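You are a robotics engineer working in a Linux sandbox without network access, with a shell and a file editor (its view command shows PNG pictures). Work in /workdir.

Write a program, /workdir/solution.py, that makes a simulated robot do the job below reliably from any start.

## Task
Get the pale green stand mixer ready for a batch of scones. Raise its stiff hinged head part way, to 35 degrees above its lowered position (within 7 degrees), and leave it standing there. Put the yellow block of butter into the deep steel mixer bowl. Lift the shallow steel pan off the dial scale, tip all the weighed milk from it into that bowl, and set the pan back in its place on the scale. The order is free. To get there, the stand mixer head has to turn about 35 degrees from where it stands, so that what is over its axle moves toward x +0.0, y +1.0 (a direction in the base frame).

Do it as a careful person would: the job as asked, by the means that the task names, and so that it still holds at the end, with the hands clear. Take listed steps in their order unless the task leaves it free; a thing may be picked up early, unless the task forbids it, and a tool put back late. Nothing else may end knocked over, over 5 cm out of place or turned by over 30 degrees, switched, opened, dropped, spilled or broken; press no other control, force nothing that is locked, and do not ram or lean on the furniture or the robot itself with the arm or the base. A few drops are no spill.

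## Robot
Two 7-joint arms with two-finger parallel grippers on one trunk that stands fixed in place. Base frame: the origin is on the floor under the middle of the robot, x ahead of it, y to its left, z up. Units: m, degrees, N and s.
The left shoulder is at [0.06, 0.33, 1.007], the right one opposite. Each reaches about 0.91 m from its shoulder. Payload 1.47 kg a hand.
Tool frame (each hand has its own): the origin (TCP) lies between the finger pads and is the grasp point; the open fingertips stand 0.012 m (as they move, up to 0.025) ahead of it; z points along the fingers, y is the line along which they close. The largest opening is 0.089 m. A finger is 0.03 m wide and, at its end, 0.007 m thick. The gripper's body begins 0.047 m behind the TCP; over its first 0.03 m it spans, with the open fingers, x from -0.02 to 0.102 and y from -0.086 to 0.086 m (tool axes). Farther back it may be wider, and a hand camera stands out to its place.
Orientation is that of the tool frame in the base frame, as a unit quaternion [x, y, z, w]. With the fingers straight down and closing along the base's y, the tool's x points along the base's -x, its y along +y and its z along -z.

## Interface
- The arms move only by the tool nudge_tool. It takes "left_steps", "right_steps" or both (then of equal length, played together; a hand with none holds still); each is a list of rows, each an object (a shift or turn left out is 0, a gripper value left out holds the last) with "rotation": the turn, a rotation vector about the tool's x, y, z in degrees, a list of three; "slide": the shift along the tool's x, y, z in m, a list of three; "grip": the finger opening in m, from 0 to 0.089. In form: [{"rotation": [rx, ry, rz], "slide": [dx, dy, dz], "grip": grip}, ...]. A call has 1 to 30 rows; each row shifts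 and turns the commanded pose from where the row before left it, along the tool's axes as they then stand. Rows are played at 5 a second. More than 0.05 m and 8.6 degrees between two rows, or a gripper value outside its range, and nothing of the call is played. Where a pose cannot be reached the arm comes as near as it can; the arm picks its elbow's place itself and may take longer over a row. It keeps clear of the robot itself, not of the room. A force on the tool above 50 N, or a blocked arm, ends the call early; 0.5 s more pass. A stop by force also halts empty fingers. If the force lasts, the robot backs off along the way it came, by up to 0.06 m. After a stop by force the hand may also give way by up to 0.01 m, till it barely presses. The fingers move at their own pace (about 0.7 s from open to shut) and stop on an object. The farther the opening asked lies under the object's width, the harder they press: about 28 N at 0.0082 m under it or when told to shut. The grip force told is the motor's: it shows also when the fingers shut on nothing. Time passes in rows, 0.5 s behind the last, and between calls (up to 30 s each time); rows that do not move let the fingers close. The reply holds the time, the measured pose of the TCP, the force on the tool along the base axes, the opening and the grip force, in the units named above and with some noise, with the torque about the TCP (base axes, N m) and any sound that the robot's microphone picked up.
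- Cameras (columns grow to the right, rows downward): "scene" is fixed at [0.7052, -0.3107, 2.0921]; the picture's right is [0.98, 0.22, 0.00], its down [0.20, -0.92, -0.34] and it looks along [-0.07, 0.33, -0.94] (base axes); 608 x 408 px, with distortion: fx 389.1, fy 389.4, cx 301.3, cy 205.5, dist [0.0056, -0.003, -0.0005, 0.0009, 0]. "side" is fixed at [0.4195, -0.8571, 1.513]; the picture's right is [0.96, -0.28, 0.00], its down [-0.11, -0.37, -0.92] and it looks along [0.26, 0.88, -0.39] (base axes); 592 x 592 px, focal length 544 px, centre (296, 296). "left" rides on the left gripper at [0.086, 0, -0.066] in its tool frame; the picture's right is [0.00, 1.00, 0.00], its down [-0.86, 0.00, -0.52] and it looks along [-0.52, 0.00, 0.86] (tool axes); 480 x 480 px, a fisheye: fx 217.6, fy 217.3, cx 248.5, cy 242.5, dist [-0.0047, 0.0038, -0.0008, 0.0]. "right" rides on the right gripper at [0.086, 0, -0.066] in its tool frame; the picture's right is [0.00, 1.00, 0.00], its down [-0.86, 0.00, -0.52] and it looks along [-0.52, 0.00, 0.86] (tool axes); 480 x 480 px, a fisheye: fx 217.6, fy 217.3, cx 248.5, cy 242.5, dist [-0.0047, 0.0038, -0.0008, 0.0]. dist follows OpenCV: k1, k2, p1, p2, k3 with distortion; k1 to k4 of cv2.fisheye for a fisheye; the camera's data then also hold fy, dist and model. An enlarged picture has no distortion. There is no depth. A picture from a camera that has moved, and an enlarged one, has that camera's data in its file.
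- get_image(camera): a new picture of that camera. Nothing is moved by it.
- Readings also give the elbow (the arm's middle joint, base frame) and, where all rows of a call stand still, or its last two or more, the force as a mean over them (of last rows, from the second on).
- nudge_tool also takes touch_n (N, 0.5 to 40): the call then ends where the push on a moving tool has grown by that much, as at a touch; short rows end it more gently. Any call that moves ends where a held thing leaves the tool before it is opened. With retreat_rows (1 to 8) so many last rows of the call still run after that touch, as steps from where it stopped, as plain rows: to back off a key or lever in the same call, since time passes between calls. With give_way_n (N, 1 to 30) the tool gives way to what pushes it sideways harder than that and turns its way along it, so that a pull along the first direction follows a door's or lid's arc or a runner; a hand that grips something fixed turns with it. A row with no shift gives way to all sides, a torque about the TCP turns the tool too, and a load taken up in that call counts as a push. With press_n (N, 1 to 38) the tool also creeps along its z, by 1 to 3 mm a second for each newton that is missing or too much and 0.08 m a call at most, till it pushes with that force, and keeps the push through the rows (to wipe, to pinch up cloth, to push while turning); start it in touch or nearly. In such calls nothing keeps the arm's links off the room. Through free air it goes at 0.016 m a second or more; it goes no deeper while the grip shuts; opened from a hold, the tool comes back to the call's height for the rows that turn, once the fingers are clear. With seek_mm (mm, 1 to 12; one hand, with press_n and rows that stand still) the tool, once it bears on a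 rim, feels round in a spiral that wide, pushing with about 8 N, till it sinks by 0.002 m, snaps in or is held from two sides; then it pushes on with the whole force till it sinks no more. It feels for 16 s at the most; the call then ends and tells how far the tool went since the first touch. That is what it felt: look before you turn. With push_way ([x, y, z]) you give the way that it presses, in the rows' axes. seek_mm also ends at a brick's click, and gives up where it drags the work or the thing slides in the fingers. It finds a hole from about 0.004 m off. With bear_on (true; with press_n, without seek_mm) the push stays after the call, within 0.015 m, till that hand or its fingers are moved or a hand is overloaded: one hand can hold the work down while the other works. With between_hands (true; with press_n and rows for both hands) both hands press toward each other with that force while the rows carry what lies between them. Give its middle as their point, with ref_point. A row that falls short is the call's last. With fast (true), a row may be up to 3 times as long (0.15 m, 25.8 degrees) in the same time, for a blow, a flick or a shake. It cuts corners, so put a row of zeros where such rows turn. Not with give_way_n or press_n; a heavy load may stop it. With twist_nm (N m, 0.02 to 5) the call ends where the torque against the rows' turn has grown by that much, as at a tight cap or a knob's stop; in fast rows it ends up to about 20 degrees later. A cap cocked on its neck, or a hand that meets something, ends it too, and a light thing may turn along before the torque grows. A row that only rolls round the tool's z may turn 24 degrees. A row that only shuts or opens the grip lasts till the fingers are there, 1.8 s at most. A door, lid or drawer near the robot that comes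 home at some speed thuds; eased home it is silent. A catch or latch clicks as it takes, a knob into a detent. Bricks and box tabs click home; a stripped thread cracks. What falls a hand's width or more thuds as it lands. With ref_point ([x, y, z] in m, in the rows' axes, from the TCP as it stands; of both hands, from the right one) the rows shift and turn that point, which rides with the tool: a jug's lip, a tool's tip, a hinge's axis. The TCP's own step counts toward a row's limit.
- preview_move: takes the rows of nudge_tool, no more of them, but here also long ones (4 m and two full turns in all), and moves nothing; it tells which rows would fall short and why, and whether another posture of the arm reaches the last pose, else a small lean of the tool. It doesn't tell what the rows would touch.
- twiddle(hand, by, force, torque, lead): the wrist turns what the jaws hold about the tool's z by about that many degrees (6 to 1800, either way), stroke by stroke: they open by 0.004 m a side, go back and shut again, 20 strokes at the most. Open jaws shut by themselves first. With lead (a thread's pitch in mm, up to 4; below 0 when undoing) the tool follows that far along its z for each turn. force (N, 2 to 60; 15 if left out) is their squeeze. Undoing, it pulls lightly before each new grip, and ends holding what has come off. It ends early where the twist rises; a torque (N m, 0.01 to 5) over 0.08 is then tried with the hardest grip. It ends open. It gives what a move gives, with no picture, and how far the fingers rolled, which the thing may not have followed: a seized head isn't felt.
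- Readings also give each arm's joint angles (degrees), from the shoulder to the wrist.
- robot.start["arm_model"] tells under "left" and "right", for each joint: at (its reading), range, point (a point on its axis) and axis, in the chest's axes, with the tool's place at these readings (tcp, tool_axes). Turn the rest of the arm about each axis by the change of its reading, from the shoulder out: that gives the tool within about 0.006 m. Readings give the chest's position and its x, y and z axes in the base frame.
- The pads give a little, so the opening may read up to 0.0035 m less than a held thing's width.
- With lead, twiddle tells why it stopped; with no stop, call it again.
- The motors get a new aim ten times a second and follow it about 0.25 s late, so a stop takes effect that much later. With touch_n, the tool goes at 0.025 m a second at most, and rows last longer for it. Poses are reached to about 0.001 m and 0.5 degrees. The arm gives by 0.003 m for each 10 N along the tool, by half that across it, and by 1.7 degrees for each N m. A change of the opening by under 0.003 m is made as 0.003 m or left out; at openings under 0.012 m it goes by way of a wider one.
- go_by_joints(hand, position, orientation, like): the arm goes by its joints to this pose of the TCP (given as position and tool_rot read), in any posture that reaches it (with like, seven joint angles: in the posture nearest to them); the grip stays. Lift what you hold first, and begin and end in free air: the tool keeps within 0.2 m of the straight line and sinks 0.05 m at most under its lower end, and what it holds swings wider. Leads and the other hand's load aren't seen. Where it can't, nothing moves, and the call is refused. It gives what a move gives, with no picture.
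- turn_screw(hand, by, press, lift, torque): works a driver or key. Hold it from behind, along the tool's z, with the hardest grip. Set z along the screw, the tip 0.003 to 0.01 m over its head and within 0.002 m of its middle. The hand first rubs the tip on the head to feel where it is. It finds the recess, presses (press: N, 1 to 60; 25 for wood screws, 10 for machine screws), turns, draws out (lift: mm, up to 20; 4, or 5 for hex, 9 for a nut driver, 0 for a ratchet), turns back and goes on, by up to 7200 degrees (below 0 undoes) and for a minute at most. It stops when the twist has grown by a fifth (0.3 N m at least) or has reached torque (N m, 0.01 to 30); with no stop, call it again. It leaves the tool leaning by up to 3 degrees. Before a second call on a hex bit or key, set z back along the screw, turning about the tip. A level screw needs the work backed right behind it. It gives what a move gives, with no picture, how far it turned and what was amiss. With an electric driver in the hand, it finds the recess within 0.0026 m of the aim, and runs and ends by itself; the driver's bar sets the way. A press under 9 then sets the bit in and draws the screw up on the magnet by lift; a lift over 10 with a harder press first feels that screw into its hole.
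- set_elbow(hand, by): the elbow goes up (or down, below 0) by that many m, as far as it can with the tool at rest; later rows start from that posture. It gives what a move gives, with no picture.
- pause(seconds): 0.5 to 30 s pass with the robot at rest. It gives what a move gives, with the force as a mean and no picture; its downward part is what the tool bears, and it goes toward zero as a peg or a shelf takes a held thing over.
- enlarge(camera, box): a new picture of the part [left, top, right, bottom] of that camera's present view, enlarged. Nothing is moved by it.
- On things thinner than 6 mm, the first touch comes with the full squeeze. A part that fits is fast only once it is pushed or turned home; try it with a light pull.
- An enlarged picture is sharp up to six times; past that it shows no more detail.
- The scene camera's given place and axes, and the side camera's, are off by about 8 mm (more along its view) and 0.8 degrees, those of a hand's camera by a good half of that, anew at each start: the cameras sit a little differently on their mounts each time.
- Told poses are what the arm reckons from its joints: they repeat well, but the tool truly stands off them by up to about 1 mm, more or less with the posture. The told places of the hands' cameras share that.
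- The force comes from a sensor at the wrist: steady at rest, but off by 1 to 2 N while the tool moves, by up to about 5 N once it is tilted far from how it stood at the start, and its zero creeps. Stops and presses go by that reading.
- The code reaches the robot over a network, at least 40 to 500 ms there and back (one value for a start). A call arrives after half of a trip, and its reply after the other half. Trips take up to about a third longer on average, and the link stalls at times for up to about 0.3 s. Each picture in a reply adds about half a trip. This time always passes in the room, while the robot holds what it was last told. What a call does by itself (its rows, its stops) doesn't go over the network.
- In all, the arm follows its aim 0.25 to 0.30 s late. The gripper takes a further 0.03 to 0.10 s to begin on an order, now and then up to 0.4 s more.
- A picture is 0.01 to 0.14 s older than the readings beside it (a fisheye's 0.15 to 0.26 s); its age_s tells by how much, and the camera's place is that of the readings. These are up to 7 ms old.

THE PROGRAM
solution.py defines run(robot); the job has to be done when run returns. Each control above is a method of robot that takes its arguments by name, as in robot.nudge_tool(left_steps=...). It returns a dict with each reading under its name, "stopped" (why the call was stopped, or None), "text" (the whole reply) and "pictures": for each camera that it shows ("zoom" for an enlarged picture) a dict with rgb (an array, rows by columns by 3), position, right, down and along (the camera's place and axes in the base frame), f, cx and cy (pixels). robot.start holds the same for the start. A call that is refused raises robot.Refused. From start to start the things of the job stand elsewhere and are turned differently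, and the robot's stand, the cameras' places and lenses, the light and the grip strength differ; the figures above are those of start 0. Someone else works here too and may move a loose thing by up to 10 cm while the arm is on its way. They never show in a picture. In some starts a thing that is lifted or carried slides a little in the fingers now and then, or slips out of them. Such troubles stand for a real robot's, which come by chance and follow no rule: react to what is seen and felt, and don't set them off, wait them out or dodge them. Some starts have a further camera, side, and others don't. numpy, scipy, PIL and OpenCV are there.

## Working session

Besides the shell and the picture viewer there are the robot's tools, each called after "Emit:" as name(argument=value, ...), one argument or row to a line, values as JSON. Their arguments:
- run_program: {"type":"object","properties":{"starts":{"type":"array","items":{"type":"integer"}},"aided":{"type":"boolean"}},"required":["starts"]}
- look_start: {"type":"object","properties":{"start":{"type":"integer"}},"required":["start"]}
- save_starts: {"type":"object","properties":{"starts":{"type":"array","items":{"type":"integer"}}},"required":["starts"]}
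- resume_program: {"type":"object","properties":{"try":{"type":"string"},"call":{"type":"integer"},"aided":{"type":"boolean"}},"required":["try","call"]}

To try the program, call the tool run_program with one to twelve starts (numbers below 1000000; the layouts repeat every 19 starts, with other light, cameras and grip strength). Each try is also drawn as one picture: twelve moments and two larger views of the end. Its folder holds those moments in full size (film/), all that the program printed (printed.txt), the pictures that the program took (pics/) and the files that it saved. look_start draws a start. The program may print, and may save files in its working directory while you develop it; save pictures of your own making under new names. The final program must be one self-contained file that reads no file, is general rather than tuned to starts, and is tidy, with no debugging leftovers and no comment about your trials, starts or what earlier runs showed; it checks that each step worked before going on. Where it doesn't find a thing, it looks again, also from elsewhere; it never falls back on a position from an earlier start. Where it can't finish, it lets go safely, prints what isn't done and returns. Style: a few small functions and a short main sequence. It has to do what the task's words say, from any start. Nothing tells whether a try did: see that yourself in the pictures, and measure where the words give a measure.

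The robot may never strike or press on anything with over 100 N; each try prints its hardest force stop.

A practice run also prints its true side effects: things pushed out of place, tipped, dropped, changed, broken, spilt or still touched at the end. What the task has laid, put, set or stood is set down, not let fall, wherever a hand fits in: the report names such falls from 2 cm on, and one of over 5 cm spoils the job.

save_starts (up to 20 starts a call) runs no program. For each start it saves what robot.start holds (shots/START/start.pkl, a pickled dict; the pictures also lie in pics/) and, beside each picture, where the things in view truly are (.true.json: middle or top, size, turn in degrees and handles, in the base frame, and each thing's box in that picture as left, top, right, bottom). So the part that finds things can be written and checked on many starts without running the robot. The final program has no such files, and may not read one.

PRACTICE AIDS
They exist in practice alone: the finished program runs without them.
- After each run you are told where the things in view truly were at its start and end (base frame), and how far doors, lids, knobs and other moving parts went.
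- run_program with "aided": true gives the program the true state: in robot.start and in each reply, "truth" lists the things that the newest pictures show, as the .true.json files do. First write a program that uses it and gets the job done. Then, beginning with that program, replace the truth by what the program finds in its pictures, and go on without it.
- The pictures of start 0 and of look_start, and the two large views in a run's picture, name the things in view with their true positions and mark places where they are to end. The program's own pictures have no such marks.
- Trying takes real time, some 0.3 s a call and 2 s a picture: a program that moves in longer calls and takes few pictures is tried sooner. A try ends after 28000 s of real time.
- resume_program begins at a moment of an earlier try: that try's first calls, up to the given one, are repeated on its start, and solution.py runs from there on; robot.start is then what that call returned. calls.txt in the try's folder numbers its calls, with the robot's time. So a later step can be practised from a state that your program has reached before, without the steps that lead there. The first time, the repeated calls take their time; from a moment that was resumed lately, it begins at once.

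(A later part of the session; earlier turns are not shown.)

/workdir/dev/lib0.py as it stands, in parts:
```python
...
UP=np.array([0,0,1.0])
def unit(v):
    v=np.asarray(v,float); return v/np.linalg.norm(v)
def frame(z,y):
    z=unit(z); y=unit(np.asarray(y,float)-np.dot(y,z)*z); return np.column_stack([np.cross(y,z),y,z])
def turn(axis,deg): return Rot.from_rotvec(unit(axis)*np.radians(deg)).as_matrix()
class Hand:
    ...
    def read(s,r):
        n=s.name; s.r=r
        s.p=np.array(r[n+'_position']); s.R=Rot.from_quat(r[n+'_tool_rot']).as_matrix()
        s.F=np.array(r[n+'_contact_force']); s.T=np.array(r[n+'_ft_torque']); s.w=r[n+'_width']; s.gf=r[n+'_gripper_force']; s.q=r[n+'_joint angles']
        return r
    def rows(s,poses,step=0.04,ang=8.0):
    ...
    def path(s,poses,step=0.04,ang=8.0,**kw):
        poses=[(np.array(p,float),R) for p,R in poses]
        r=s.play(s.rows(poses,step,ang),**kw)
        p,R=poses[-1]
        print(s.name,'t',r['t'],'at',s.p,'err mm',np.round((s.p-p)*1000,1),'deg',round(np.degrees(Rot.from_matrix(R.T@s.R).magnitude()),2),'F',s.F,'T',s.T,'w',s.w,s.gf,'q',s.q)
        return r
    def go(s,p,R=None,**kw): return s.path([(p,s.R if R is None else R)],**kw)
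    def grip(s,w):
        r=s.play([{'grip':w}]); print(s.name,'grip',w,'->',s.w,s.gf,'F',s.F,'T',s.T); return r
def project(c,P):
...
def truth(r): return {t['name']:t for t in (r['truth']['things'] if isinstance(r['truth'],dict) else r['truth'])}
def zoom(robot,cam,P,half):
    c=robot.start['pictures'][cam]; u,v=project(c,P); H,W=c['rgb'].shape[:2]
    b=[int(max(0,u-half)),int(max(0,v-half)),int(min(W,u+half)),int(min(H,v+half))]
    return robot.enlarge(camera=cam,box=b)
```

```bash
cd /workdir; ls runs/003_start0/pics; cat > dev/grid.py <<'E'
# rectify a picture onto a plane and draw a mm grid
import sys,json; sys.path.insert(0,'/workdir/dev')
from lib0 import *
def load(f):
    c=json.load(open(f.replace('.png','.json'))); c={k:(np.array(v) if isinstance(v,list) else v) for k,v in c.items()}; c['rgb']=cv2.imread(f)[:,:,::-1].copy(); return c
def rect(c,o,a,b,ra,rb,ppm=3000,grid=0.01):
    A,B=np.meshgrid(np.arange(ra[0],ra[1],1/ppm),np.arange(rb[1],rb[0],-1/ppm))
    uv=project(c,np.array(o)+A[...,None]*np.array(a)+B[...,None]*np.array(b)).astype(np.float32)
    im=cv2.remap(c['rgb'][:,:,::-1].copy(),uv[...,0]-.5,uv[...,1]-.5,cv2.INTER_CUBIC)
    if grid:
        for s in np.arange(np.ceil(ra[0]/grid)*grid,ra[1],grid):
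            for t in np.arange(np.ceil(rb[0]/grid)*grid,rb[1],grid):
                big=round(s/grid)%5==0 and round(t/grid)%5==0
                cv2.circle(im,(int((s-ra[0])*ppm),int((rb[1]-t)*ppm)),3 if big else 1,(255,0,0) if big else (0,0,255),-1)
    return im
E
python3 - <<'E'
import sys; sys.path.insert(0,'/workdir/dev'); sys.path.insert(0,'/workdir')
from grid import *; from mont import mont; import glob
fs=sorted(glob.glob('runs/003_start0/pics/*zoom.png')); print(fs)
z=unit([0.7,0.5,0.0]); y=np.cross(UP,z)
a=rect(load(fs[0]),[0.872,-0.038,1.15],y,UP,(-.16,.16),(-.06,.04),4000)
b=rect(load(fs[1]),[0.872,-0.038,1.15],y,UP,(-.16,.16),(-.06,.04),4000)
c=rect(load(fs[3]),[0.545,0.3,1.15],[0,-1,0],UP,(-.23,.2),(-.1,.13),2970)
cv2.imwrite('v/a.png',np.vstack([a[:,:1270],b[:,:1270],c[:,:1270]]))
E
```

```text
000_left.json
000_left.png
000_right.json
000_right.png
000_scene.json
000_scene.png
000_side.json
000_side.png
003_right.json
003_right.png
004_zoom.json
004_zoom.png
007_zoom.json
007_zoom.png
009_zoom.json
009_zoom.png
010_right.json
010_right.png
012_left.json
012_left.png
013_zoom.json
013_zoom.png
['runs/003_start0/pics/004_zoom.png', 'runs/003_start0/pics/007_zoom.png', 'runs/003_start0/pics/009_zoom.png', 'runs/003_start0/pics/013_zoom.png']
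```

View /workdir/v/a.png

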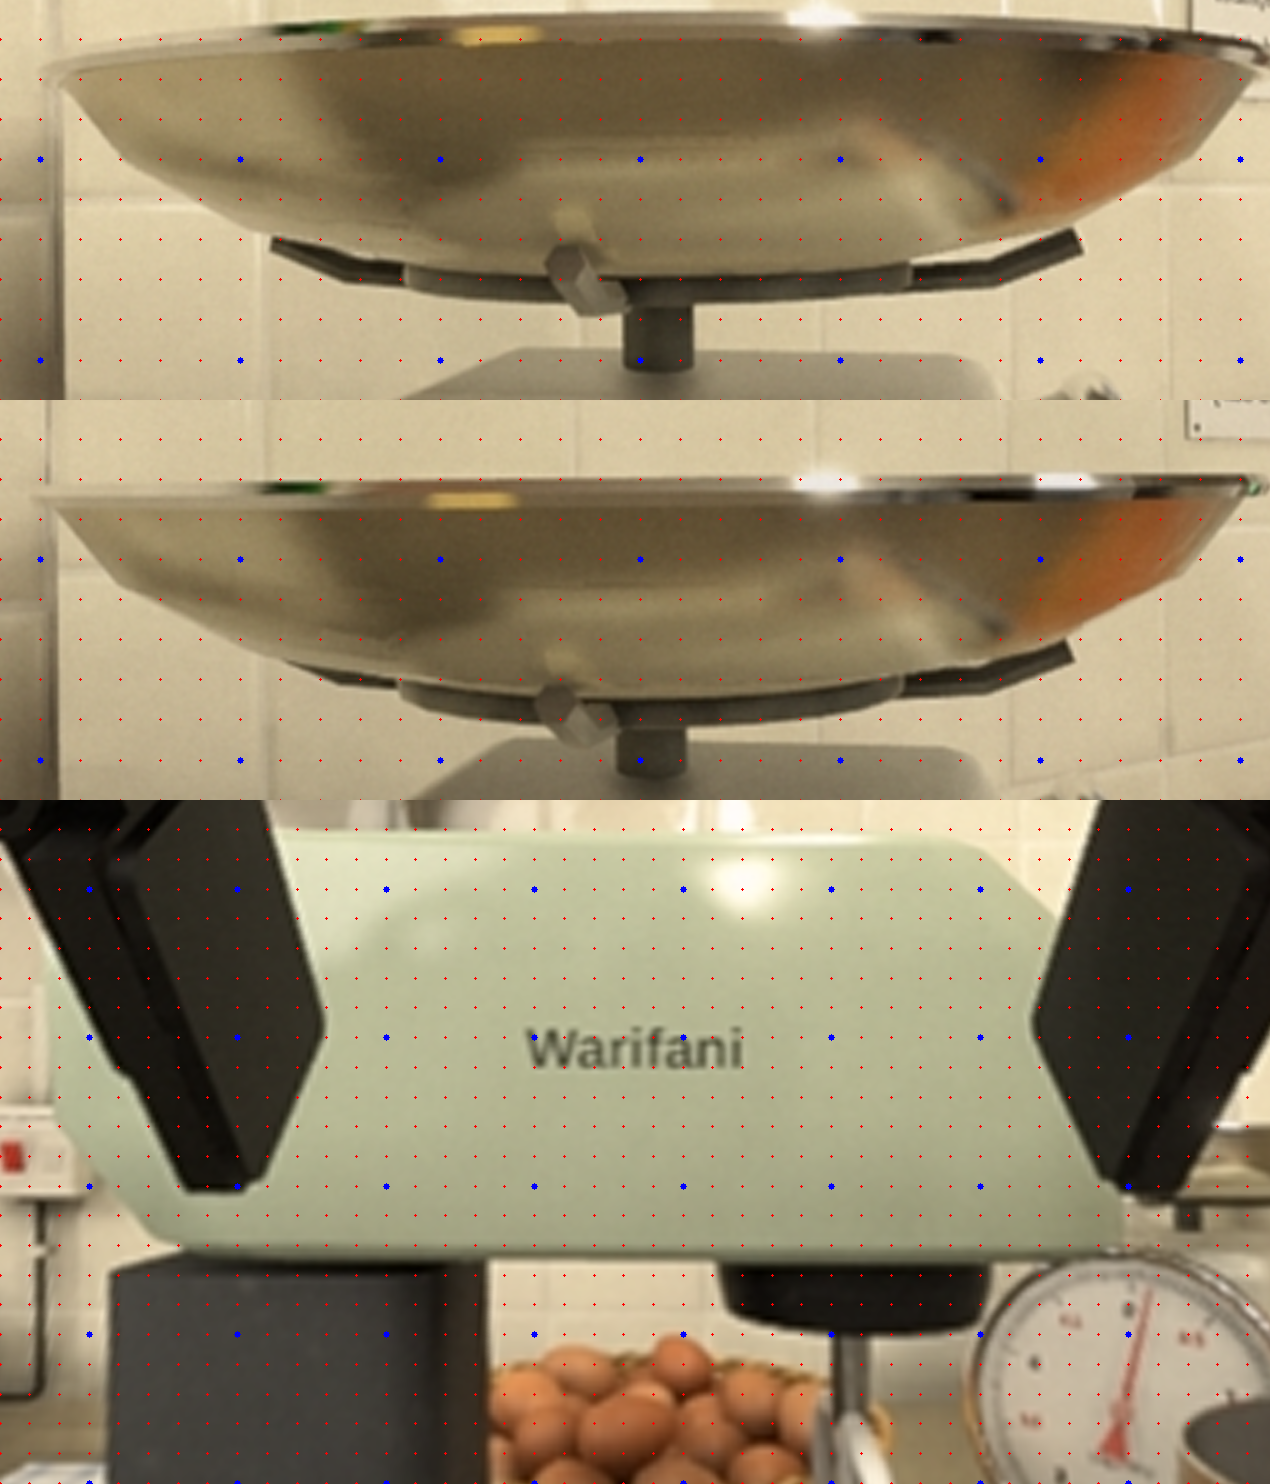

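```bash
cd /workdir; cat > dev/e3.py <<'E'
def run(robot):
    L,R=Hand(robot,'left'),Hand(robot,'right')
    log=[]
    R.go([0.55,-0.3,1.3],frame([1,0.3,-0.7],[0,1,0]))
    R.go([0.78,-0.3,1.3],frame([1,0,0],[0,1,0]))
    R.grip(0.055)
    zoom(robot,'scene',R.p-0.09*R.R[:,2],75); log.append((R.p,R.R))
    R.grip(0.02)
    zoom(robot,'scene',R.p-0.09*R.R[:,2],75); log.append((R.p,R.R))
    for s in (1,-1):
        print(robot.preview_move(right_steps=[{'rotation':[0,0,90*s]}])['text'])
    R.go(R.p,R.R@turn([0,0,1],90))
    zoom(robot,'scene',R.p-0.09*R.R[:,2],75); log.append((R.p,R.R))
    pickle.dump(log,open('log.pkl','wb'))
E
cat dev/lib0.py dev/e3.py > solution.py
```

```text
(no output)
```

Emit:
run_program(
  starts=[0],
  aided=true,
)

```text
start 0: the program ran to its end; ended at 11 s after 10 calls; force stops 0; side effects: none; picture: runs/004_start0/film.png
truly, at the start (base frame, m): stand mixer head middle [0.544, 0.33, 1.186], turned to -0.0 degrees (shut 0.0, open 50.0); butter middle [0.726, -0.314, 0.918], turned 32.0 degrees; mixer bowl middle [0.528, 0.027, 0.975], turned -178.0 degrees; scale pan middle [0.872, -0.038, 1.147], turned -180.0 degrees; stand mixer speed dial middle [0.617, 0.405, 1.189], turned to 0.0 degrees (shut 0.0, open 120.0); stand mixer beater middle [0.545, 0.25, 1.032], turned to 0.0 degrees (shut 0.0, open 180.0); stand mixer middle [0.545, 0.32, 1.013], turned 0.0 degrees
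truly, at the end (base frame, m): stand mixer head middle [0.544, 0.33, 1.186], turned to -0.0 degrees (shut 0.0, open 50.0); butter middle [0.726, -0.314, 0.918], turned 32.0 degrees; mixer bowl middle [0.528, 0.027, 0.975], turned -178.0 degrees; scale pan middle [0.872, -0.038, 1.147], turned -180.0 degrees; stand mixer speed dial middle [0.617, 0.405, 1.189], turned to 0.0 degrees (shut 0.0, open 120.0); stand mixer beater middle [0.545, 0.25, 1.032], turned to 0.0 degrees (shut 0.0, open 180.0); blue plasters box middle [0.966, -0.26, 1.548], turned -90.0 degrees; dial scale cradle middle [0.872, -0.038, 1.12], slid to 0.0004 (shut -0.002, open 0.016); first aid box door middle [0.921, -0.351, 1.598], turned to 0.0 degrees (shut 0.0, open 110.0); stand mixer middle [0.545, 0.32, 1.013], turned 0.0 degrees; dial scale middle [0.851, -0.017, 0.998], turned -135.0 degrees
truly, parts that move: stand mixer head turns from 0 (shut) to 50 (open) degrees: -0 at the start, -0 to -0 on the way, -0 at the end; stand mixer speed dial turns from 0 (shut) to 120 (open) degrees: 0 at the start, 0 to 0 on the way, 0 at the end; stand mixer beater turns from 0 (shut) to 180 (open) degrees: 0 at the start, 0 to 0 on the way, 0 at the end; dial scale cradle slides from -2 (shut) to 16 (open) mm: 0.4 at the start, 0.4 to 0.4 on the way, 0.4 at the end; first aid box door turns from 0 (shut) to 110 (open) degrees: 0 at the start, 0 to 0 on the way, 0 at the end
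right t 2.4 at [ 0.5501 -0.2996  1.3002] err mm [0.1 0.4 0.2] deg 0.25 F [ 0.8 -0.9 -0.6] T [ 0.11 -0.01  0.16] w 0.0887 0.1 q [68.2, -46.2, -41.9, 113.5, -43.7, 48.2, -154.0]
right t 4.7 at [ 0.7803 -0.3007  1.2993] err mm [ 0.3 -0.7 -0.7] deg 0.0 F [ 0.9 -1.1 -1.2] T [ 0.   -0.18  0.19] w 0.0887 0.0 q [120.8, -37.0, -97.5, 84.4, -126.9, 21.5, -89.6]
right grip 0.055 -> 0.0549 0.0 F [ 1.1 -0.7 -1.2] T [ 0.   -0.17  0.14]
right grip 0.02 -> 0.0201 0.0 F [ 1.  -0.8 -1.1] T [ 0.   -0.16  0.15]
every row is in reach
every row is in reach
right t 10.4 at [ 0.7799 -0.301   1.2998] err mm [-0.4 -0.1 -0.6] deg 0.63 F [ 0.9 -1.4 -1.3] T [-0.01 -0.19  0.24] w 0.0201 0.1 q [121.2, -60.2, -76.5, 89.0, -134.3, 38.9, -19.1]
```

```bash
cd /workdir; python3 - <<'E'
import sys; sys.path.insert(0,'/workdir/dev'); sys.path.insert(0,'/workdir')
from grid import *; from mont import mont; import glob
fs=sorted(glob.glob('runs/004_start0/pics/*zoom.png')); log=pickle.load(open('runs/004_start0/log.pkl','rb'))
ims=[]
for f,(p,R),k in zip(fs,log,(1,1,0)):
    ims.append(rect(load(f),p,R[:,2],R[:,k],(-.22,.05),(-.1,.13),2200))
# bowl
c=load('runs/002_start0/pics/005_zoom.png'); im=cv2.resize(c['rgb'][:,:,::-1],None,fx=1.5,fy=1.5)
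a=np.linspace(0,2*np.pi,90)
from scipy.optimize import least_squares
def ring(C,r,z): return project(c,np.c_[C[0]+r*np.cos(a),C[1]+r*np.sin(a),z+0*a])
C=np.array([0.546,0.028])
u=ring(C,0.1,1.05); off=np.array([(759+1188)/2-620,(691+889)/2-620])*592/620-(u.max(0)+u.min(0))/2; print(off,u.max(0)-u.min(0),np.array([1188-759,889-691])*592/620)
for r,z in [(0.1,1.05),(0.098,1.0),(0.09,.96),(0.075,.93),(0.052,.91),(0.048,.9)]:
    for q in (ring(C,r,z)+off)*1.5: cv2.circle(im,(int(q[0]),int(q[1])),1,(0,0,255),-1)
ims.append(im[60:760,60:888])
cv2.imwrite('v/a.png',np.vstack([np.hstack(ims[:3]),np.pad(ims[3],((0,0),(0,3*ims[0].shape[1]-828),(0,0)))]))
E
```

```text
[12.27715219 -6.13700067] [408.6990081  189.59593645] [409.62580645 189.05806452]
```

View /workdir/v/a.png

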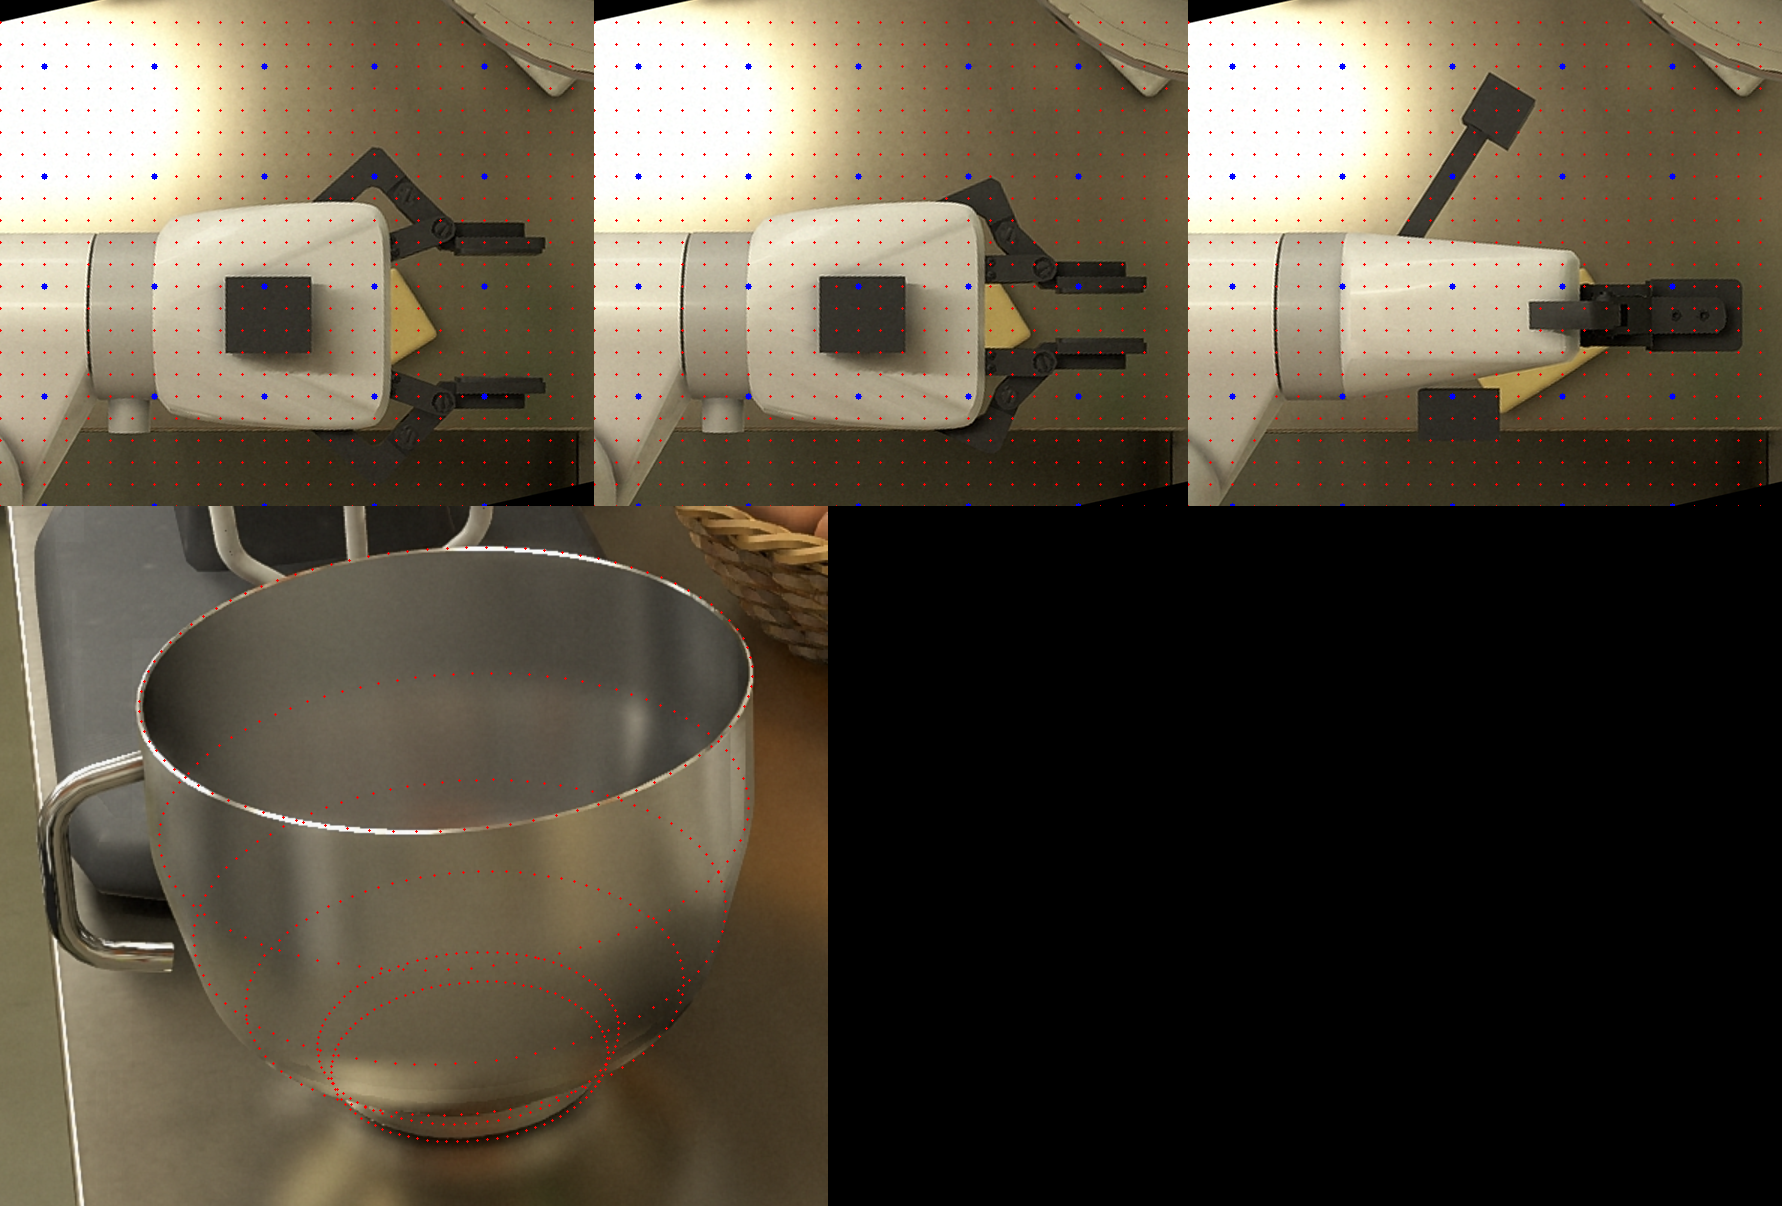

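```bash
cd /workdir; cat > dev/kin.py <<'E'
import sys; sys.path.insert(0,'/workdir/dev')
from lib0 import *
S=pickle.load(open('/workdir/shots/0/start.pkl','rb'))
def rotm(a,t):
    K=np.array([[0,-a[2],a[1]],[a[2],0,-a[0]],[-a[1],a[0],0]]); return np.eye(3)+np.sin(t)*K+(1-np.cos(t))*K@K
class Arm:
    def __init__(s,name):
        m=S['arm_model'][name]; s.q0=np.array(m['at']); s.rng=np.array(m['range']); s.pt=np.array(m['point'])+S['chest position']; s.ax=np.array([unit(a) for a in m['axis']])
        s.tcp=np.array(m['tcp'])+S['chest position']; s.R0=Rot.from_matrix(np.array(m['tool_axes']).T).as_matrix()
        s.wrist_t=None
    def fk(s,q):
        R=np.eye(3);t=np.zeros(3);P=[];A=[]
        for i in range(7):
            P.append(R@s.pt[i]+t);A.append(R@s.ax[i])
            Ri=rotm(s.ax[i],np.radians(q[i]-s.q0[i])); t=t+R@(s.pt[i]-Ri@s.pt[i]); R=R@Ri
        return R@s.tcp+t,R@s.R0,np.array(P),np.array(A)
    def ik(s,p,R,q,it=40):
        q=np.array(q,float); mid=s.rng.mean(1); half=(s.rng[:,1]-s.rng[:,0])/2
        for k in range(it):
            pc,Rc,P,A=s.fk(q)
            e=np.r_[p-pc,0.3*Rot.from_matrix(R@Rc.T).as_rotvec()]
            if np.linalg.norm(e)<3e-4 and k>2: break
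            J=np.r_[np.cross(A,pc-P).T,0.3*A.T]
            Ji=J.T@np.linalg.inv(J@J.T+4e-4*np.eye(6))
            u=(q-mid)/half
            dq=Ji@e+(np.eye(7)-Ji@J)@(-0.15*u**7)
            dq*=min(1,0.3/max(1e-9,np.abs(dq).max()))
            q=np.clip(q+np.degrees(dq),s.rng[:,0],s.rng[:,1])
        return q,np.linalg.norm(e)
if __name__=='__main__':
    a=Arm('right'); p,R,P,A=a.fk([121.2,-60.2,-76.5,89.0,-134.3,38.9,-19.1]); print(p,R.round(2),P.round(3))
    for q4 in (-3,20,60,100,140,160,165,170,181):
        q=a.q0.copy(); q[3]=q4; P=a.fk(q)[2]; print(q4,np.linalg.norm(P[4]-P[0]))
    p,R,P,A=a.fk(a.q0); print((P-p)@R)
E
python3 dev/kin.py
```

```text
[ 0.77983012 -0.30105806  1.29949189] [[ 0.   -0.    1.  ]
 [ 1.   -0.01 -0.  ]
 [ 0.01  1.    0.  ]] [[ 0.06  -0.33   1.007]
 [ 0.06  -0.33   1.007]
 [ 0.192 -0.547  1.152]
 [ 0.232 -0.516  1.163]
 [ 0.533 -0.372  1.274]
 [ 0.533 -0.372  1.274]
 [ 0.63  -0.301  1.299]]
-3 0.6324044456715145
20 0.6485964880845517
60 0.6153484898021543
100 0.5085335663174083
140 0.3416237377491581
160 0.24247770955732334
165 0.21673417191680405
170 0.19080667568957907
181 0.13401673426575436
[[ 2.66922360e-01 -3.75737210e-04  2.22573072e-01]
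 [ 2.66922360e-01 -3.75737210e-04  2.22573072e-01]
 [ 3.60349266e-01 -1.64591010e-01 -1.35128429e-03]
 [ 3.21140796e-01 -1.46281917e-01 -3.11345507e-02]
 [ 6.65863395e-02 -3.66073208e-02 -2.46732352e-01]
 [ 6.65863395e-02 -3.66073208e-02 -2.46732352e-01]
 [-1.49657281e-05  4.85775107e-06 -1.49800033e-01]]
```

```bash
cd /workdir; cat > dev/reach.py <<'E'
from kin import *
SH=np.array([0.06,-0.33,1.007])
def dist(p,R):
    z=R[:,2]; v=SH-(p-0.247*z); a=v@z; return np.hypot(a,np.linalg.norm(v-a*z)-0.076)
# pan frame: origin rim centre, x from the grip to the centre, z up
def grasp(pitch=42,phi=0,flip=1):
    z=turn([0,1,0],pitch)@[1,0,0]; y=turn([0,1,0],pitch)@[0,0,flip]
    R=frame(z,y)@turn([0,1,0],phi)
    return np.array([-0.131,0,-0.006]),R
def pour(B,yaw,psi,th,g,back=0.02,h=1.06):
    d=turn(UP,yaw)@[1,0,0]
    Rp=turn(np.cross(UP,d),th)@turn(UP,yaw-psi)
    lip=turn(UP,psi)@[0.137,0,0]
    C=np.r_[B,h]-back*d-Rp@lip
    return C+Rp@g[0],Rp@g[1],C,Rp
if __name__=='__main__':
  for B in ([0.546,0.028],[0.538,0.08],[0.583,-0.08],[0.52,-0.15],[0.62,0.05]):
    print(B)
    for psi in (0,-30,30,-45,45,-60,60,-90,90):
        print('%4d'%psi,' '.join('%4d:%.3f'%(yaw,max(dist(*pour(B,yaw,psi,th,grasp(),h=h)[:2]) for th,h in((0,1.12),(30,1.07),(65,1.06)))) for yaw in range(-90,181,30)))
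E
cd dev; python3 reach.py
```

```text
[0.546, 0.028]
   0  -90:0.956  -60:0.797  -30:0.734    0:0.724   30:0.721   60:0.722   90:0.729  120:0.743  150:0.895  180:1.019
 -30  -90:0.838  -60:0.653  -30:0.596    0:0.638   30:0.709   60:0.782   90:0.834  120:0.858  150:0.979  180:1.052
  30  -90:1.019  -60:0.905  -30:0.848    0:0.808   30:0.742   60:0.666   90:0.609  120:0.593  150:0.764  180:0.924
 -45  -90:0.765  -60:0.574  -30:0.527    0:0.600   30:0.707   60:0.809   90:0.875  120:0.897  150:0.998  180:1.042
  45  -90:1.026  -60:0.940  -30:0.890    0:0.843   30:0.753   60:0.644   90:0.552  120:0.513  150:0.687  180:0.859
 -60  -90:0.687  -60:0.497  -30:0.464    0:0.571   30:0.708   60:0.832   90:0.906  120:0.921  150:1.000  180:1.015
  60  -90:1.015  -60:0.959  -30:0.919    0:0.872   30:0.764   60:0.628   90:0.503  120:0.436  150:0.608  180:0.785
 -90  -90:0.532  -60:0.378  -30:0.385    0:0.548   30:0.718   60:0.860   90:0.927  120:0.928  150:0.953  180:0.917
  90  -90:0.945  -60:0.946  -30:0.931    0:0.906   30:0.783   60:0.622   90:0.450  120:0.329  150:0.463  180:0.626
[0.538, 0.08]
   0  -90:0.996  -60:0.843  -30:0.754    0:0.743   30:0.739   60:0.739   90:0.745  120:0.759  150:0.893  180:1.029
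 -30  -90:0.882  -60:0.699  -30:0.611    0:0.646   30:0.715   60:0.791   90:0.848  120:0.878  150:0.985  180:1.071
  30  -90:1.054  -60:0.947  -30:0.872    0:0.835   30:0.770   60:0.693   90:0.631  120:0.609  150:0.756  180:0.927
 -45  -90:0.810  -60:0.620  -30:0.538    0:0.604   30:0.709   60:0.816   90:0.890  120:0.919  150:1.009  180:1.065
  45  -90:1.057  -60:0.979  -30:0.915    0:0.873   30:0.787   60:0.676   90:0.579  120:0.531  150:0.678  180:0.858
 -60  -90:0.732  -60:0.542  -30:0.471    0:0.570   30:0.707   60:0.837   90:0.922  120:0.946  150:1.016  180:1.042
  60  -90:1.042  -60:0.995  -30:0.944    0:0.904   30:0.802   60:0.666   90:0.535  120:0.457  150:0.599  180:0.782
 -90  -90:0.574  -60:0.416  -30:0.387    0:0.542   30:0.716   60:0.865   90:0.949  120:0.950  150:0.978  180:0.950
  90  -90:0.964  -60:0.974  -30:0.955    0:0.938   30:0.825   60:0.666   90:0.492  120:0.356  150:0.459  180:0.623
[0.583, -0.08]
   0  -90:0.885  -60:0.727  -30:0.713    0:0.707   30:0.706   60:0.708   90:0.717  120:0.768  150:0.927  180:1.025
 -30  -90:0.758  -60:0.579  -30:0.592    0:0.646   30:0.721   60:0.787   90:0.827  120:0.876  150:0.992  180:1.038
  30  -90:0.964  -60:0.840  -30:0.818    0:0.770   30:0.698   60:0.627   90:0.583  120:0.624  150:0.809  180:0.948
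 -45  -90:0.683  -60:0.498  -30:0.533    0:0.622   30:0.729   60:0.820   90:0.868  120:0.911  150:1.000  180:1.017
  45  -90:0.981  -60:0.877  -30:0.858    0:0.797   30:0.698   60:0.592   90:0.516  120:0.547  150:0.736  180:0.889
 -60  -90:0.604  -60:0.420  -30:0.481    0:0.604   30:0.738   60:0.847   90:0.896  120:0.931  150:0.991  180:0.981
  60  -90:0.981  -60:0.900  -30:0.888    0:0.820   30:0.699   60:0.564   90:0.455  120:0.471  150:0.658  180:0.820
 -90  -90:0.456  -60:0.319  -30:0.423    0:0.593   30:0.754   60:0.879   90:0.908  120:0.922  150:0.924  180:0.868
  90  -90:0.930  -60:0.909  -30:0.905    0:0.846   30:0.709   60:0.542   90:0.378  120:0.353  150:0.504  180:0.664
[0.52, -0.15]
   0  -90:0.799  -60:0.669  -30:0.659    0:0.656   30:0.656   60:0.657   90:0.664  120:0.733  150:0.872  180:0.954
 -30  -90:0.676  -60:0.530  -30:0.550    0:0.607   30:0.677   60:0.734   90:0.766  120:0.827  150:0.925  180:0.957
  30  -90:0.876  -60:0.772  -30:0.750    0:0.704   30:0.637   60:0.571   90:0.533  120:0.601  150:0.766  180:0.887
 -45  -90:0.603  -60:0.453  -30:0.497    0:0.586   30:0.687   60:0.765   90:0.801  120:0.855  150:0.927  180:0.934
  45  -90:0.894  -60:0.806  -30:0.785    0:0.725   30:0.629   60:0.531   90:0.464  120:0.526  150:0.699  180:0.833
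 -60  -90:0.526  -60:0.377  -30:0.449    0:0.570   30:0.695   60:0.789   90:0.824  120:0.868  150:0.913  180:0.895
  60  -90:0.895  -60:0.825  -30:0.810    0:0.741   30:0.624   60:0.497   90:0.399  120:0.451  150:0.624  180:0.769
 -90  -90:0.382  -60:0.259  -30:0.391    0:0.556   30:0.704   60:0.807   90:0.825  120:0.846  150:0.840  180:0.781
  90  -90:0.850  -60:0.824  -30:0.821    0:0.756   30:0.622   60:0.461   90:0.305  120:0.322  150:0.470  180:0.619
[0.62, 0.05]
   0  -90:1.008  -60:0.838  -30:0.785    0:0.774   30:0.770   60:0.772   90:0.781  120:0.798  150:0.967  180:1.093
 -30  -90:0.884  -60:0.687  -30:0.646    0:0.690   30:0.765   60:0.841   90:0.894  120:0.919  150:1.052  180:1.124
  30  -90:1.080  -60:0.954  -30:0.904    0:0.858   30:0.787   60:0.709   90:0.654  120:0.642  150:0.833  180:0.997
 -45  -90:0.808  -60:0.607  -30:0.578    0:0.656   30:0.767   60:0.872   90:0.939  120:0.961  150:1.071  180:1.112
  45  -90:1.090  -60:0.993  -30:0.949    0:0.895   30:0.798   60:0.685   90:0.594  120:0.561  150:0.755  180:0.931
 -60  -90:0.728  -60:0.531  -30:0.519    0:0.631   30:0.772   60:0.899   90:0.973  120:0.987  150:1.072  180:1.083
  60  -90:1.083  -60:1.017  -30:0.982    0:0.926   30:0.810   60:0.669   90:0.544  120:0.485  150:0.674  180:0.856
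 -90  -90:0.574  -60:0.422  -30:0.451    0:0.616   30:0.790   60:0.934   90:0.999  120:0.999  150:1.022  180:0.980
  90  -90:1.016  -60:1.012  -30:1.001    0:0.965   30:0.834   60:0.665   90:0.493  120:0.390  150:0.528  180:0.695
```

```bash
cd /workdir; cat > dev/e4.py <<'E'
def head(robot,L,T):
    h=T['stand mixer head']; H=np.array(h['handles'][0]); piv=np.array(h['pivot']); ax=unit(h['axis'])
    back=np.cross(ax,UP)   # handle -> hinge
    side=-ax
    z=unit(np.cos(np.radians(40))*side+np.sin(np.radians(40))*back)
    Rg=frame(z,-UP)
    print('camera side',Rg[:,0])
    G=H-0.01*z-0.005*side
    L.grip(0.05)
    print(robot.preview_move(left_steps=L.rows([(G-0.1*z,Rg),(G,Rg),(piv+turn(ax,35)@(G-piv),turn(ax,35)@Rg)],9,999))['text'])
    L.go(G-0.1*z,Rg)
    robot.get_image(camera='left')
    L.go(G,Rg,touch_n=10)
    robot.get_image(camera='left')
    L.grip(0.0)
    zoom(robot,'scene',H,60)
    for a0,a1 in((0,12),(12,24),(24,35)):
        L.path([(piv+turn(ax,a)@(G-piv),turn(ax,a)@Rg) for a in np.linspace(a0,a1,7)[1:]])
        print(truth(L.r)['stand mixer head']['now'])
    L.grip(0.05)
    L.go(L.p-0.1*L.R[:,2])
    L.go(robot.start['left_position'],frame(-UP,[0,1,0]))
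def bowlc(T):
    b=T['mixer bowl']; c=np.array(b['centre']); a=np.radians(b['yaw']); return np.array([c[0]-0.0185*np.cos(a),c[1]-0.0185*np.sin(a),1.05])
def butter(robot,R,T):
    b=T['butter']; c=np.array(b['centre']); a=np.radians(b['yaw']); x=np.array([np.cos(a),np.sin(a),0])
    if x@[-1,-0.3,0]<0: x=-x
    Rg=frame(-UP,np.cross(-UP,x)); G=c-0.022*x+[0,0,0.010]
    R.go(G+[0,0,0.2],Rg); robot.get_image(camera='right')
    R.go(G+[0,0,0.04]); R.go(G,touch_n=8); R.grip(0.045)
    R.go(G+[0,0,0.2]); robot.get_image(camera='right')
    B=bowlc(T); Rb=frame(-UP,[0,1,0]); D=B-0.026*Rb[:,0]
    R.go([*D[:2],1.13],Rb); robot.get_image(camera='right')
    R.go([*D[:2],0.97]); R.go([*D[:2],0.925],touch_n=4); print(truth(R.r)['butter']); robot.get_image(camera='right'); zoom(robot,'scene',B,60)
    R.grip(0.068); R.go([*D[:2],1.2]); robot.get_image(camera='right')
def pan(robot,R,T):
    P=np.array(T['scale pan']['centre']); P[2]=1.168
    B=bowlc(T); yaw=30; psi=55; pitch=42
    Rp=turn(UP,yaw); gR=frame(turn([0,1,0],pitch)@[1,0,0],turn([0,1,0],pitch)@UP); gp=np.array([-0.131,0,-0.006])
    G=P+Rp@gp; Rg=Rp@gR
    R.grip(0.04)
    R.go(G-0.1*Rg[:,2],Rg); robot.get_image(camera='right')
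    R.go(G-0.04*Rg[:,2]); R.go(G,touch_n=5); robot.get_image(camera='right'); zoom(robot,'side',G,50)
    R.read(robot.pause(seconds=0.5)); print('F0',R.F,R.T)
    R.grip(0.0); zoom(robot,'side',G,50); print(truth(R.r)['scale pan'])
    R.go(G+[0,0,0.03],step=0.005); R.read(robot.pause(seconds=0.5)); print('F1',R.F,R.T,truth(R.r)['scale pan']);zoom(robot,'side',P,100); robot.get_image(camera='right')
    def pose(th,h,back=0.02):
        d=turn(UP,yaw+psi)@[1,0,0]; Q=turn(np.cross(UP,d),th)@Rp
        C=np.r_[B[:2],h]-back*d-Q@turn(UP,psi)@[0.137,0,0]
        return C+Q@gp,Q@gR
    p0,_=pose(0,1.2)
    R.go(p0,step=0.015); print(truth(R.r)['scale pan'])
    R.go(*pose(10,1.11),step=0.015,ang=3); print(truth(R.r)['scale pan'])
    for th in (20,30,40,50,60,70):
        R.path([pose(t,np.interp(t,[10,35],[1.11,1.065])) for t in np.linspace(th-10,th,6)[1:]]); print(th,truth(R.r)['scale pan']); zoom(robot,'scene',B+[0,-0.08,0.05],70)
    robot.pause(seconds=2); zoom(robot,'scene',B+[0,-0.08,0.05],70)
    R.path([pose(t,np.interp(t,[0,10,35],[1.2,1.11,1.065])) for t in np.linspace(70,0,15)[1:]])
    R.go(G+[0,0,0.03],Rg,step=0.03);R.read(robot.pause(seconds=0.5)); print('F2',R.F,R.T,truth(R.r)['scale pan'])
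    R.go(G-[0,0,0.003],touch_n=3); print(truth(R.r)['scale pan'])
    R.grip(0.04); R.go(G-0.1*Rg[:,2]); print(truth(R.r)['scale pan'])
def run(robot):
    L,R=Hand(robot,'left'),Hand(robot,'right'); T=truth(robot.start)
    head(robot,L,T); butter(robot,R,T); pan(robot,R,T)
E
cat dev/lib0.py dev/e4.py > solution.py
```

```text
(no output)
```

Emit:
run_program(
  starts=[0],
  aided=true,
)

```text
start 0: the program ran to its end; ended at 92 s after 66 calls; force stops 1, the hardest at 50 N; side effects: spilled 4 ml or g; something was spilt; picture: runs/005_start0/film.png
truly, at the start (base frame, m): stand mixer head middle [0.544, 0.33, 1.186], turned to -0.0 degrees (shut 0.0, open 50.0); butter middle [0.726, -0.314, 0.918], turned 32.0 degrees; mixer bowl middle [0.528, 0.027, 0.975], turned -178.0 degrees; scale pan middle [0.872, -0.038, 1.147], turned -180.0 degrees; stand mixer speed dial middle [0.617, 0.405, 1.189], turned to 0.0 degrees (shut 0.0, open 120.0); stand mixer beater middle [0.545, 0.25, 1.032], turned to 0.0 degrees (shut 0.0, open 180.0); stand mixer middle [0.545, 0.32, 1.013], turned 0.0 degrees
truly, at the end (base frame, m): stand mixer head middle [0.543, 0.384, 1.248], turned to 34.9 degrees (shut 0.0, open 50.0); butter middle [0.726, -0.314, 0.918], turned 32.0 degrees; mixer bowl middle [0.535, 0.064, 0.975], turned 179.0 degrees; scale pan middle [0.876, -0.043, 1.147], turned 177.0 degrees; dial scale cradle middle [0.872, -0.038, 1.12], slid to -0.0 (shut -0.002, open 0.016); stand mixer beater middle [0.544, 0.229, 1.167], turned to 0.0 degrees (shut 0.0, open 180.0); dial scale needle middle [0.791, 0.043, 1.007], turned to -0.0 degrees (shut -60.0, open 380.0); dial scale middle [0.851, -0.017, 0.998],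 turned -135.0 degrees; stand mixer speed dial middle [0.616, 0.446, 1.208], turned to 0.0 degrees (shut 0.0, open 120.0); stand mixer middle [0.545, 0.32, 1.013], turned 0.0 degrees; egg middle [0.78, 0.224, 0.995], turned 139.0 degrees
truly, parts that move: stand mixer head turns from 0 (shut) to 50 (open) degrees: -0 at the start, -0 to 35.1 on the way, 34.9 at the end; stand mixer speed dial turns from 0 (shut) to 120 (open) degrees: 0 at the start, 0 to 0 on the way, 0 at the end; stand mixer beater turns from 0 (shut) to 180 (open) degrees: 0 at the start, 0 to 0 on the way, 0 at the end; dial scale cradle slides from -2 (shut) to 16 (open) mm: 0.4 at the start, -0.7 to 0.4 on the way, -0 at the end; dial scale needle turns from -60 (shut) to 380 (open) degrees: 9 at the start, -15.9 to 9 on the way, -0 at the end
 err mm [-0.1  0.6  0.2] deg 0.36 F [ 0.5 -0.3 -2.8] T [-0.1   0.33  0.02] w 0.0068 27.7 q [95.4, -38.6, -30.6, 116.2, -56.3, 91.9, -69.1]
40 {'name': 'scale pan', 'centre': [0.539, -0.108, 1.148], 'size': [0.278, 0.271, 0.046], 'yaw': 178.0, 'tilt': 36, 'foot_top_z': [1.047, 1.248]}
right t 72.7 at [ 0.4258 -0.1236  1.2234] err mm [ 0.2 -0.3 -0.3] deg 0.12 F [ 0.4 -0.2 -3.1] T [-0.09  0.23  0.  ] w 0.0068 27.8 q [96.8, -26.2, -31.2, 105.3, -54.5, 97.4, -76.1]
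50 {'name': 'scale pan', 'centre': [0.541, -0.092, 1.167], 'size': [0.278, 0.271, 0.046], 'yaw': 178.0, 'tilt': 46, 'foot_top_z': [1.052, 1.281]}
right t 75.1 at [ 0.4278 -0.0938  1.2463] err mm [-0.3 -0.   0.6] deg 0.4 F [ 0.6 -0.7 -2.8] T [-0.01  0.25  0.03] w 0.0068 28.1 q [97.2, -12.7, -32.6, 93.6, -52.8, 102.2, -84.6]
60 {'name': 'scale pan', 'centre': [0.542, -0.072, 1.184], 'size': [0.278, 0.271, 0.046], 'yaw': 179.0, 'tilt': 56, 'foot_top_z': [1.058, 1.309]}
right t 76.8 at [ 0.4322 -0.0614  1.2631] err mm [ 1.2 -0.6  0.8] deg 0.49 F [ 0.4 -0.8 -2.6] T [0.02 0.24 0.04] w 0.0068 28.1 q [95.3, 2.3, -34.7, 80.2, -50.1, 106.4, -95.3]
70 {'name': 'scale pan', 'centre': [0.544, -0.051, 1.194], 'size': [0.278, 0.271, 0.046], 'yaw': 179.0, 'tilt': 66, 'foot_top_z': [1.058, 1.33]}
right t 83.1 at [ 0.4185 -0.1927  1.1937] err mm [-0.9  1.6 -0.3] deg 0.38 F [ 0.  -0.3 -2.3] T [-0.06  0.23  0.08] w 0.0068 28.0 q [89.8, -73.7, -32.7, 136.5, -61.6, 71.1, -54.4]
right t 86.3 at [ 0.759  -0.1047  1.1914] err mm [ 0.4 -1.2 -0.6] deg 0.21 F [ 0.9 -0.4 -2.5] T [-0.06  0.29  0.11] w 0.0068 27.7 q [147.9, -56.6, -84.0, 70.3, -72.0, 59.0, -73.7]
F2 [ 0.9 -0.4 -2.4] [-0.06  0.31  0.11] {'name': 'scale pan', 'centre': [0.876, -0.045, 1.187], 'size': [0.278, 0.271, 0.046], 'yaw': 177.0, 'tilt': 5, 'foot_top_z': [1.148, 1.227]}
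right t 89.2 at [ 0.7589 -0.1036  1.1593] err mm [ 0.3 -0.1  0.3] deg 0.0 F [ 0.4 -0.4 -2.8] T [-0.04  0.22  0.07] w 0.0068 27.9 q [145.3, -58.2, -85.3, 75.8, -73.9, 55.3, -71.1]
{'name': 'scale pan', 'centre': [0.876, -0.044, 1.155], 'size': [0.278, 0.271, 0.046], 'yaw': 177.0, 'tilt': 5, 'foot_top_z': [1.115, 1.195]}
right grip 0.04 -> 0.04 0.0 F [ 0.8 -0.2 -0.3] T [0.04 0.05 0.08]
right t 91.6 at [ 0.6943 -0.1401  1.2286] err mm [ 0.1  0.6 -0.3] deg 0.0 F [ 0.6 -0.2 -0.3] T [0.06 0.02 0.07] w 0.04 0.0 q [131.7, -53.3, -72.8, 84.1, -68.1, 61.4, -70.9]
{'name': 'scale pan', 'centre': [0.876, -0.043, 1.147], 'size': [0.278, 0.271, 0.046], 'yaw': 177.0, 'tilt': 0, 'foot_top_z': [1.124, 1.171]}
```

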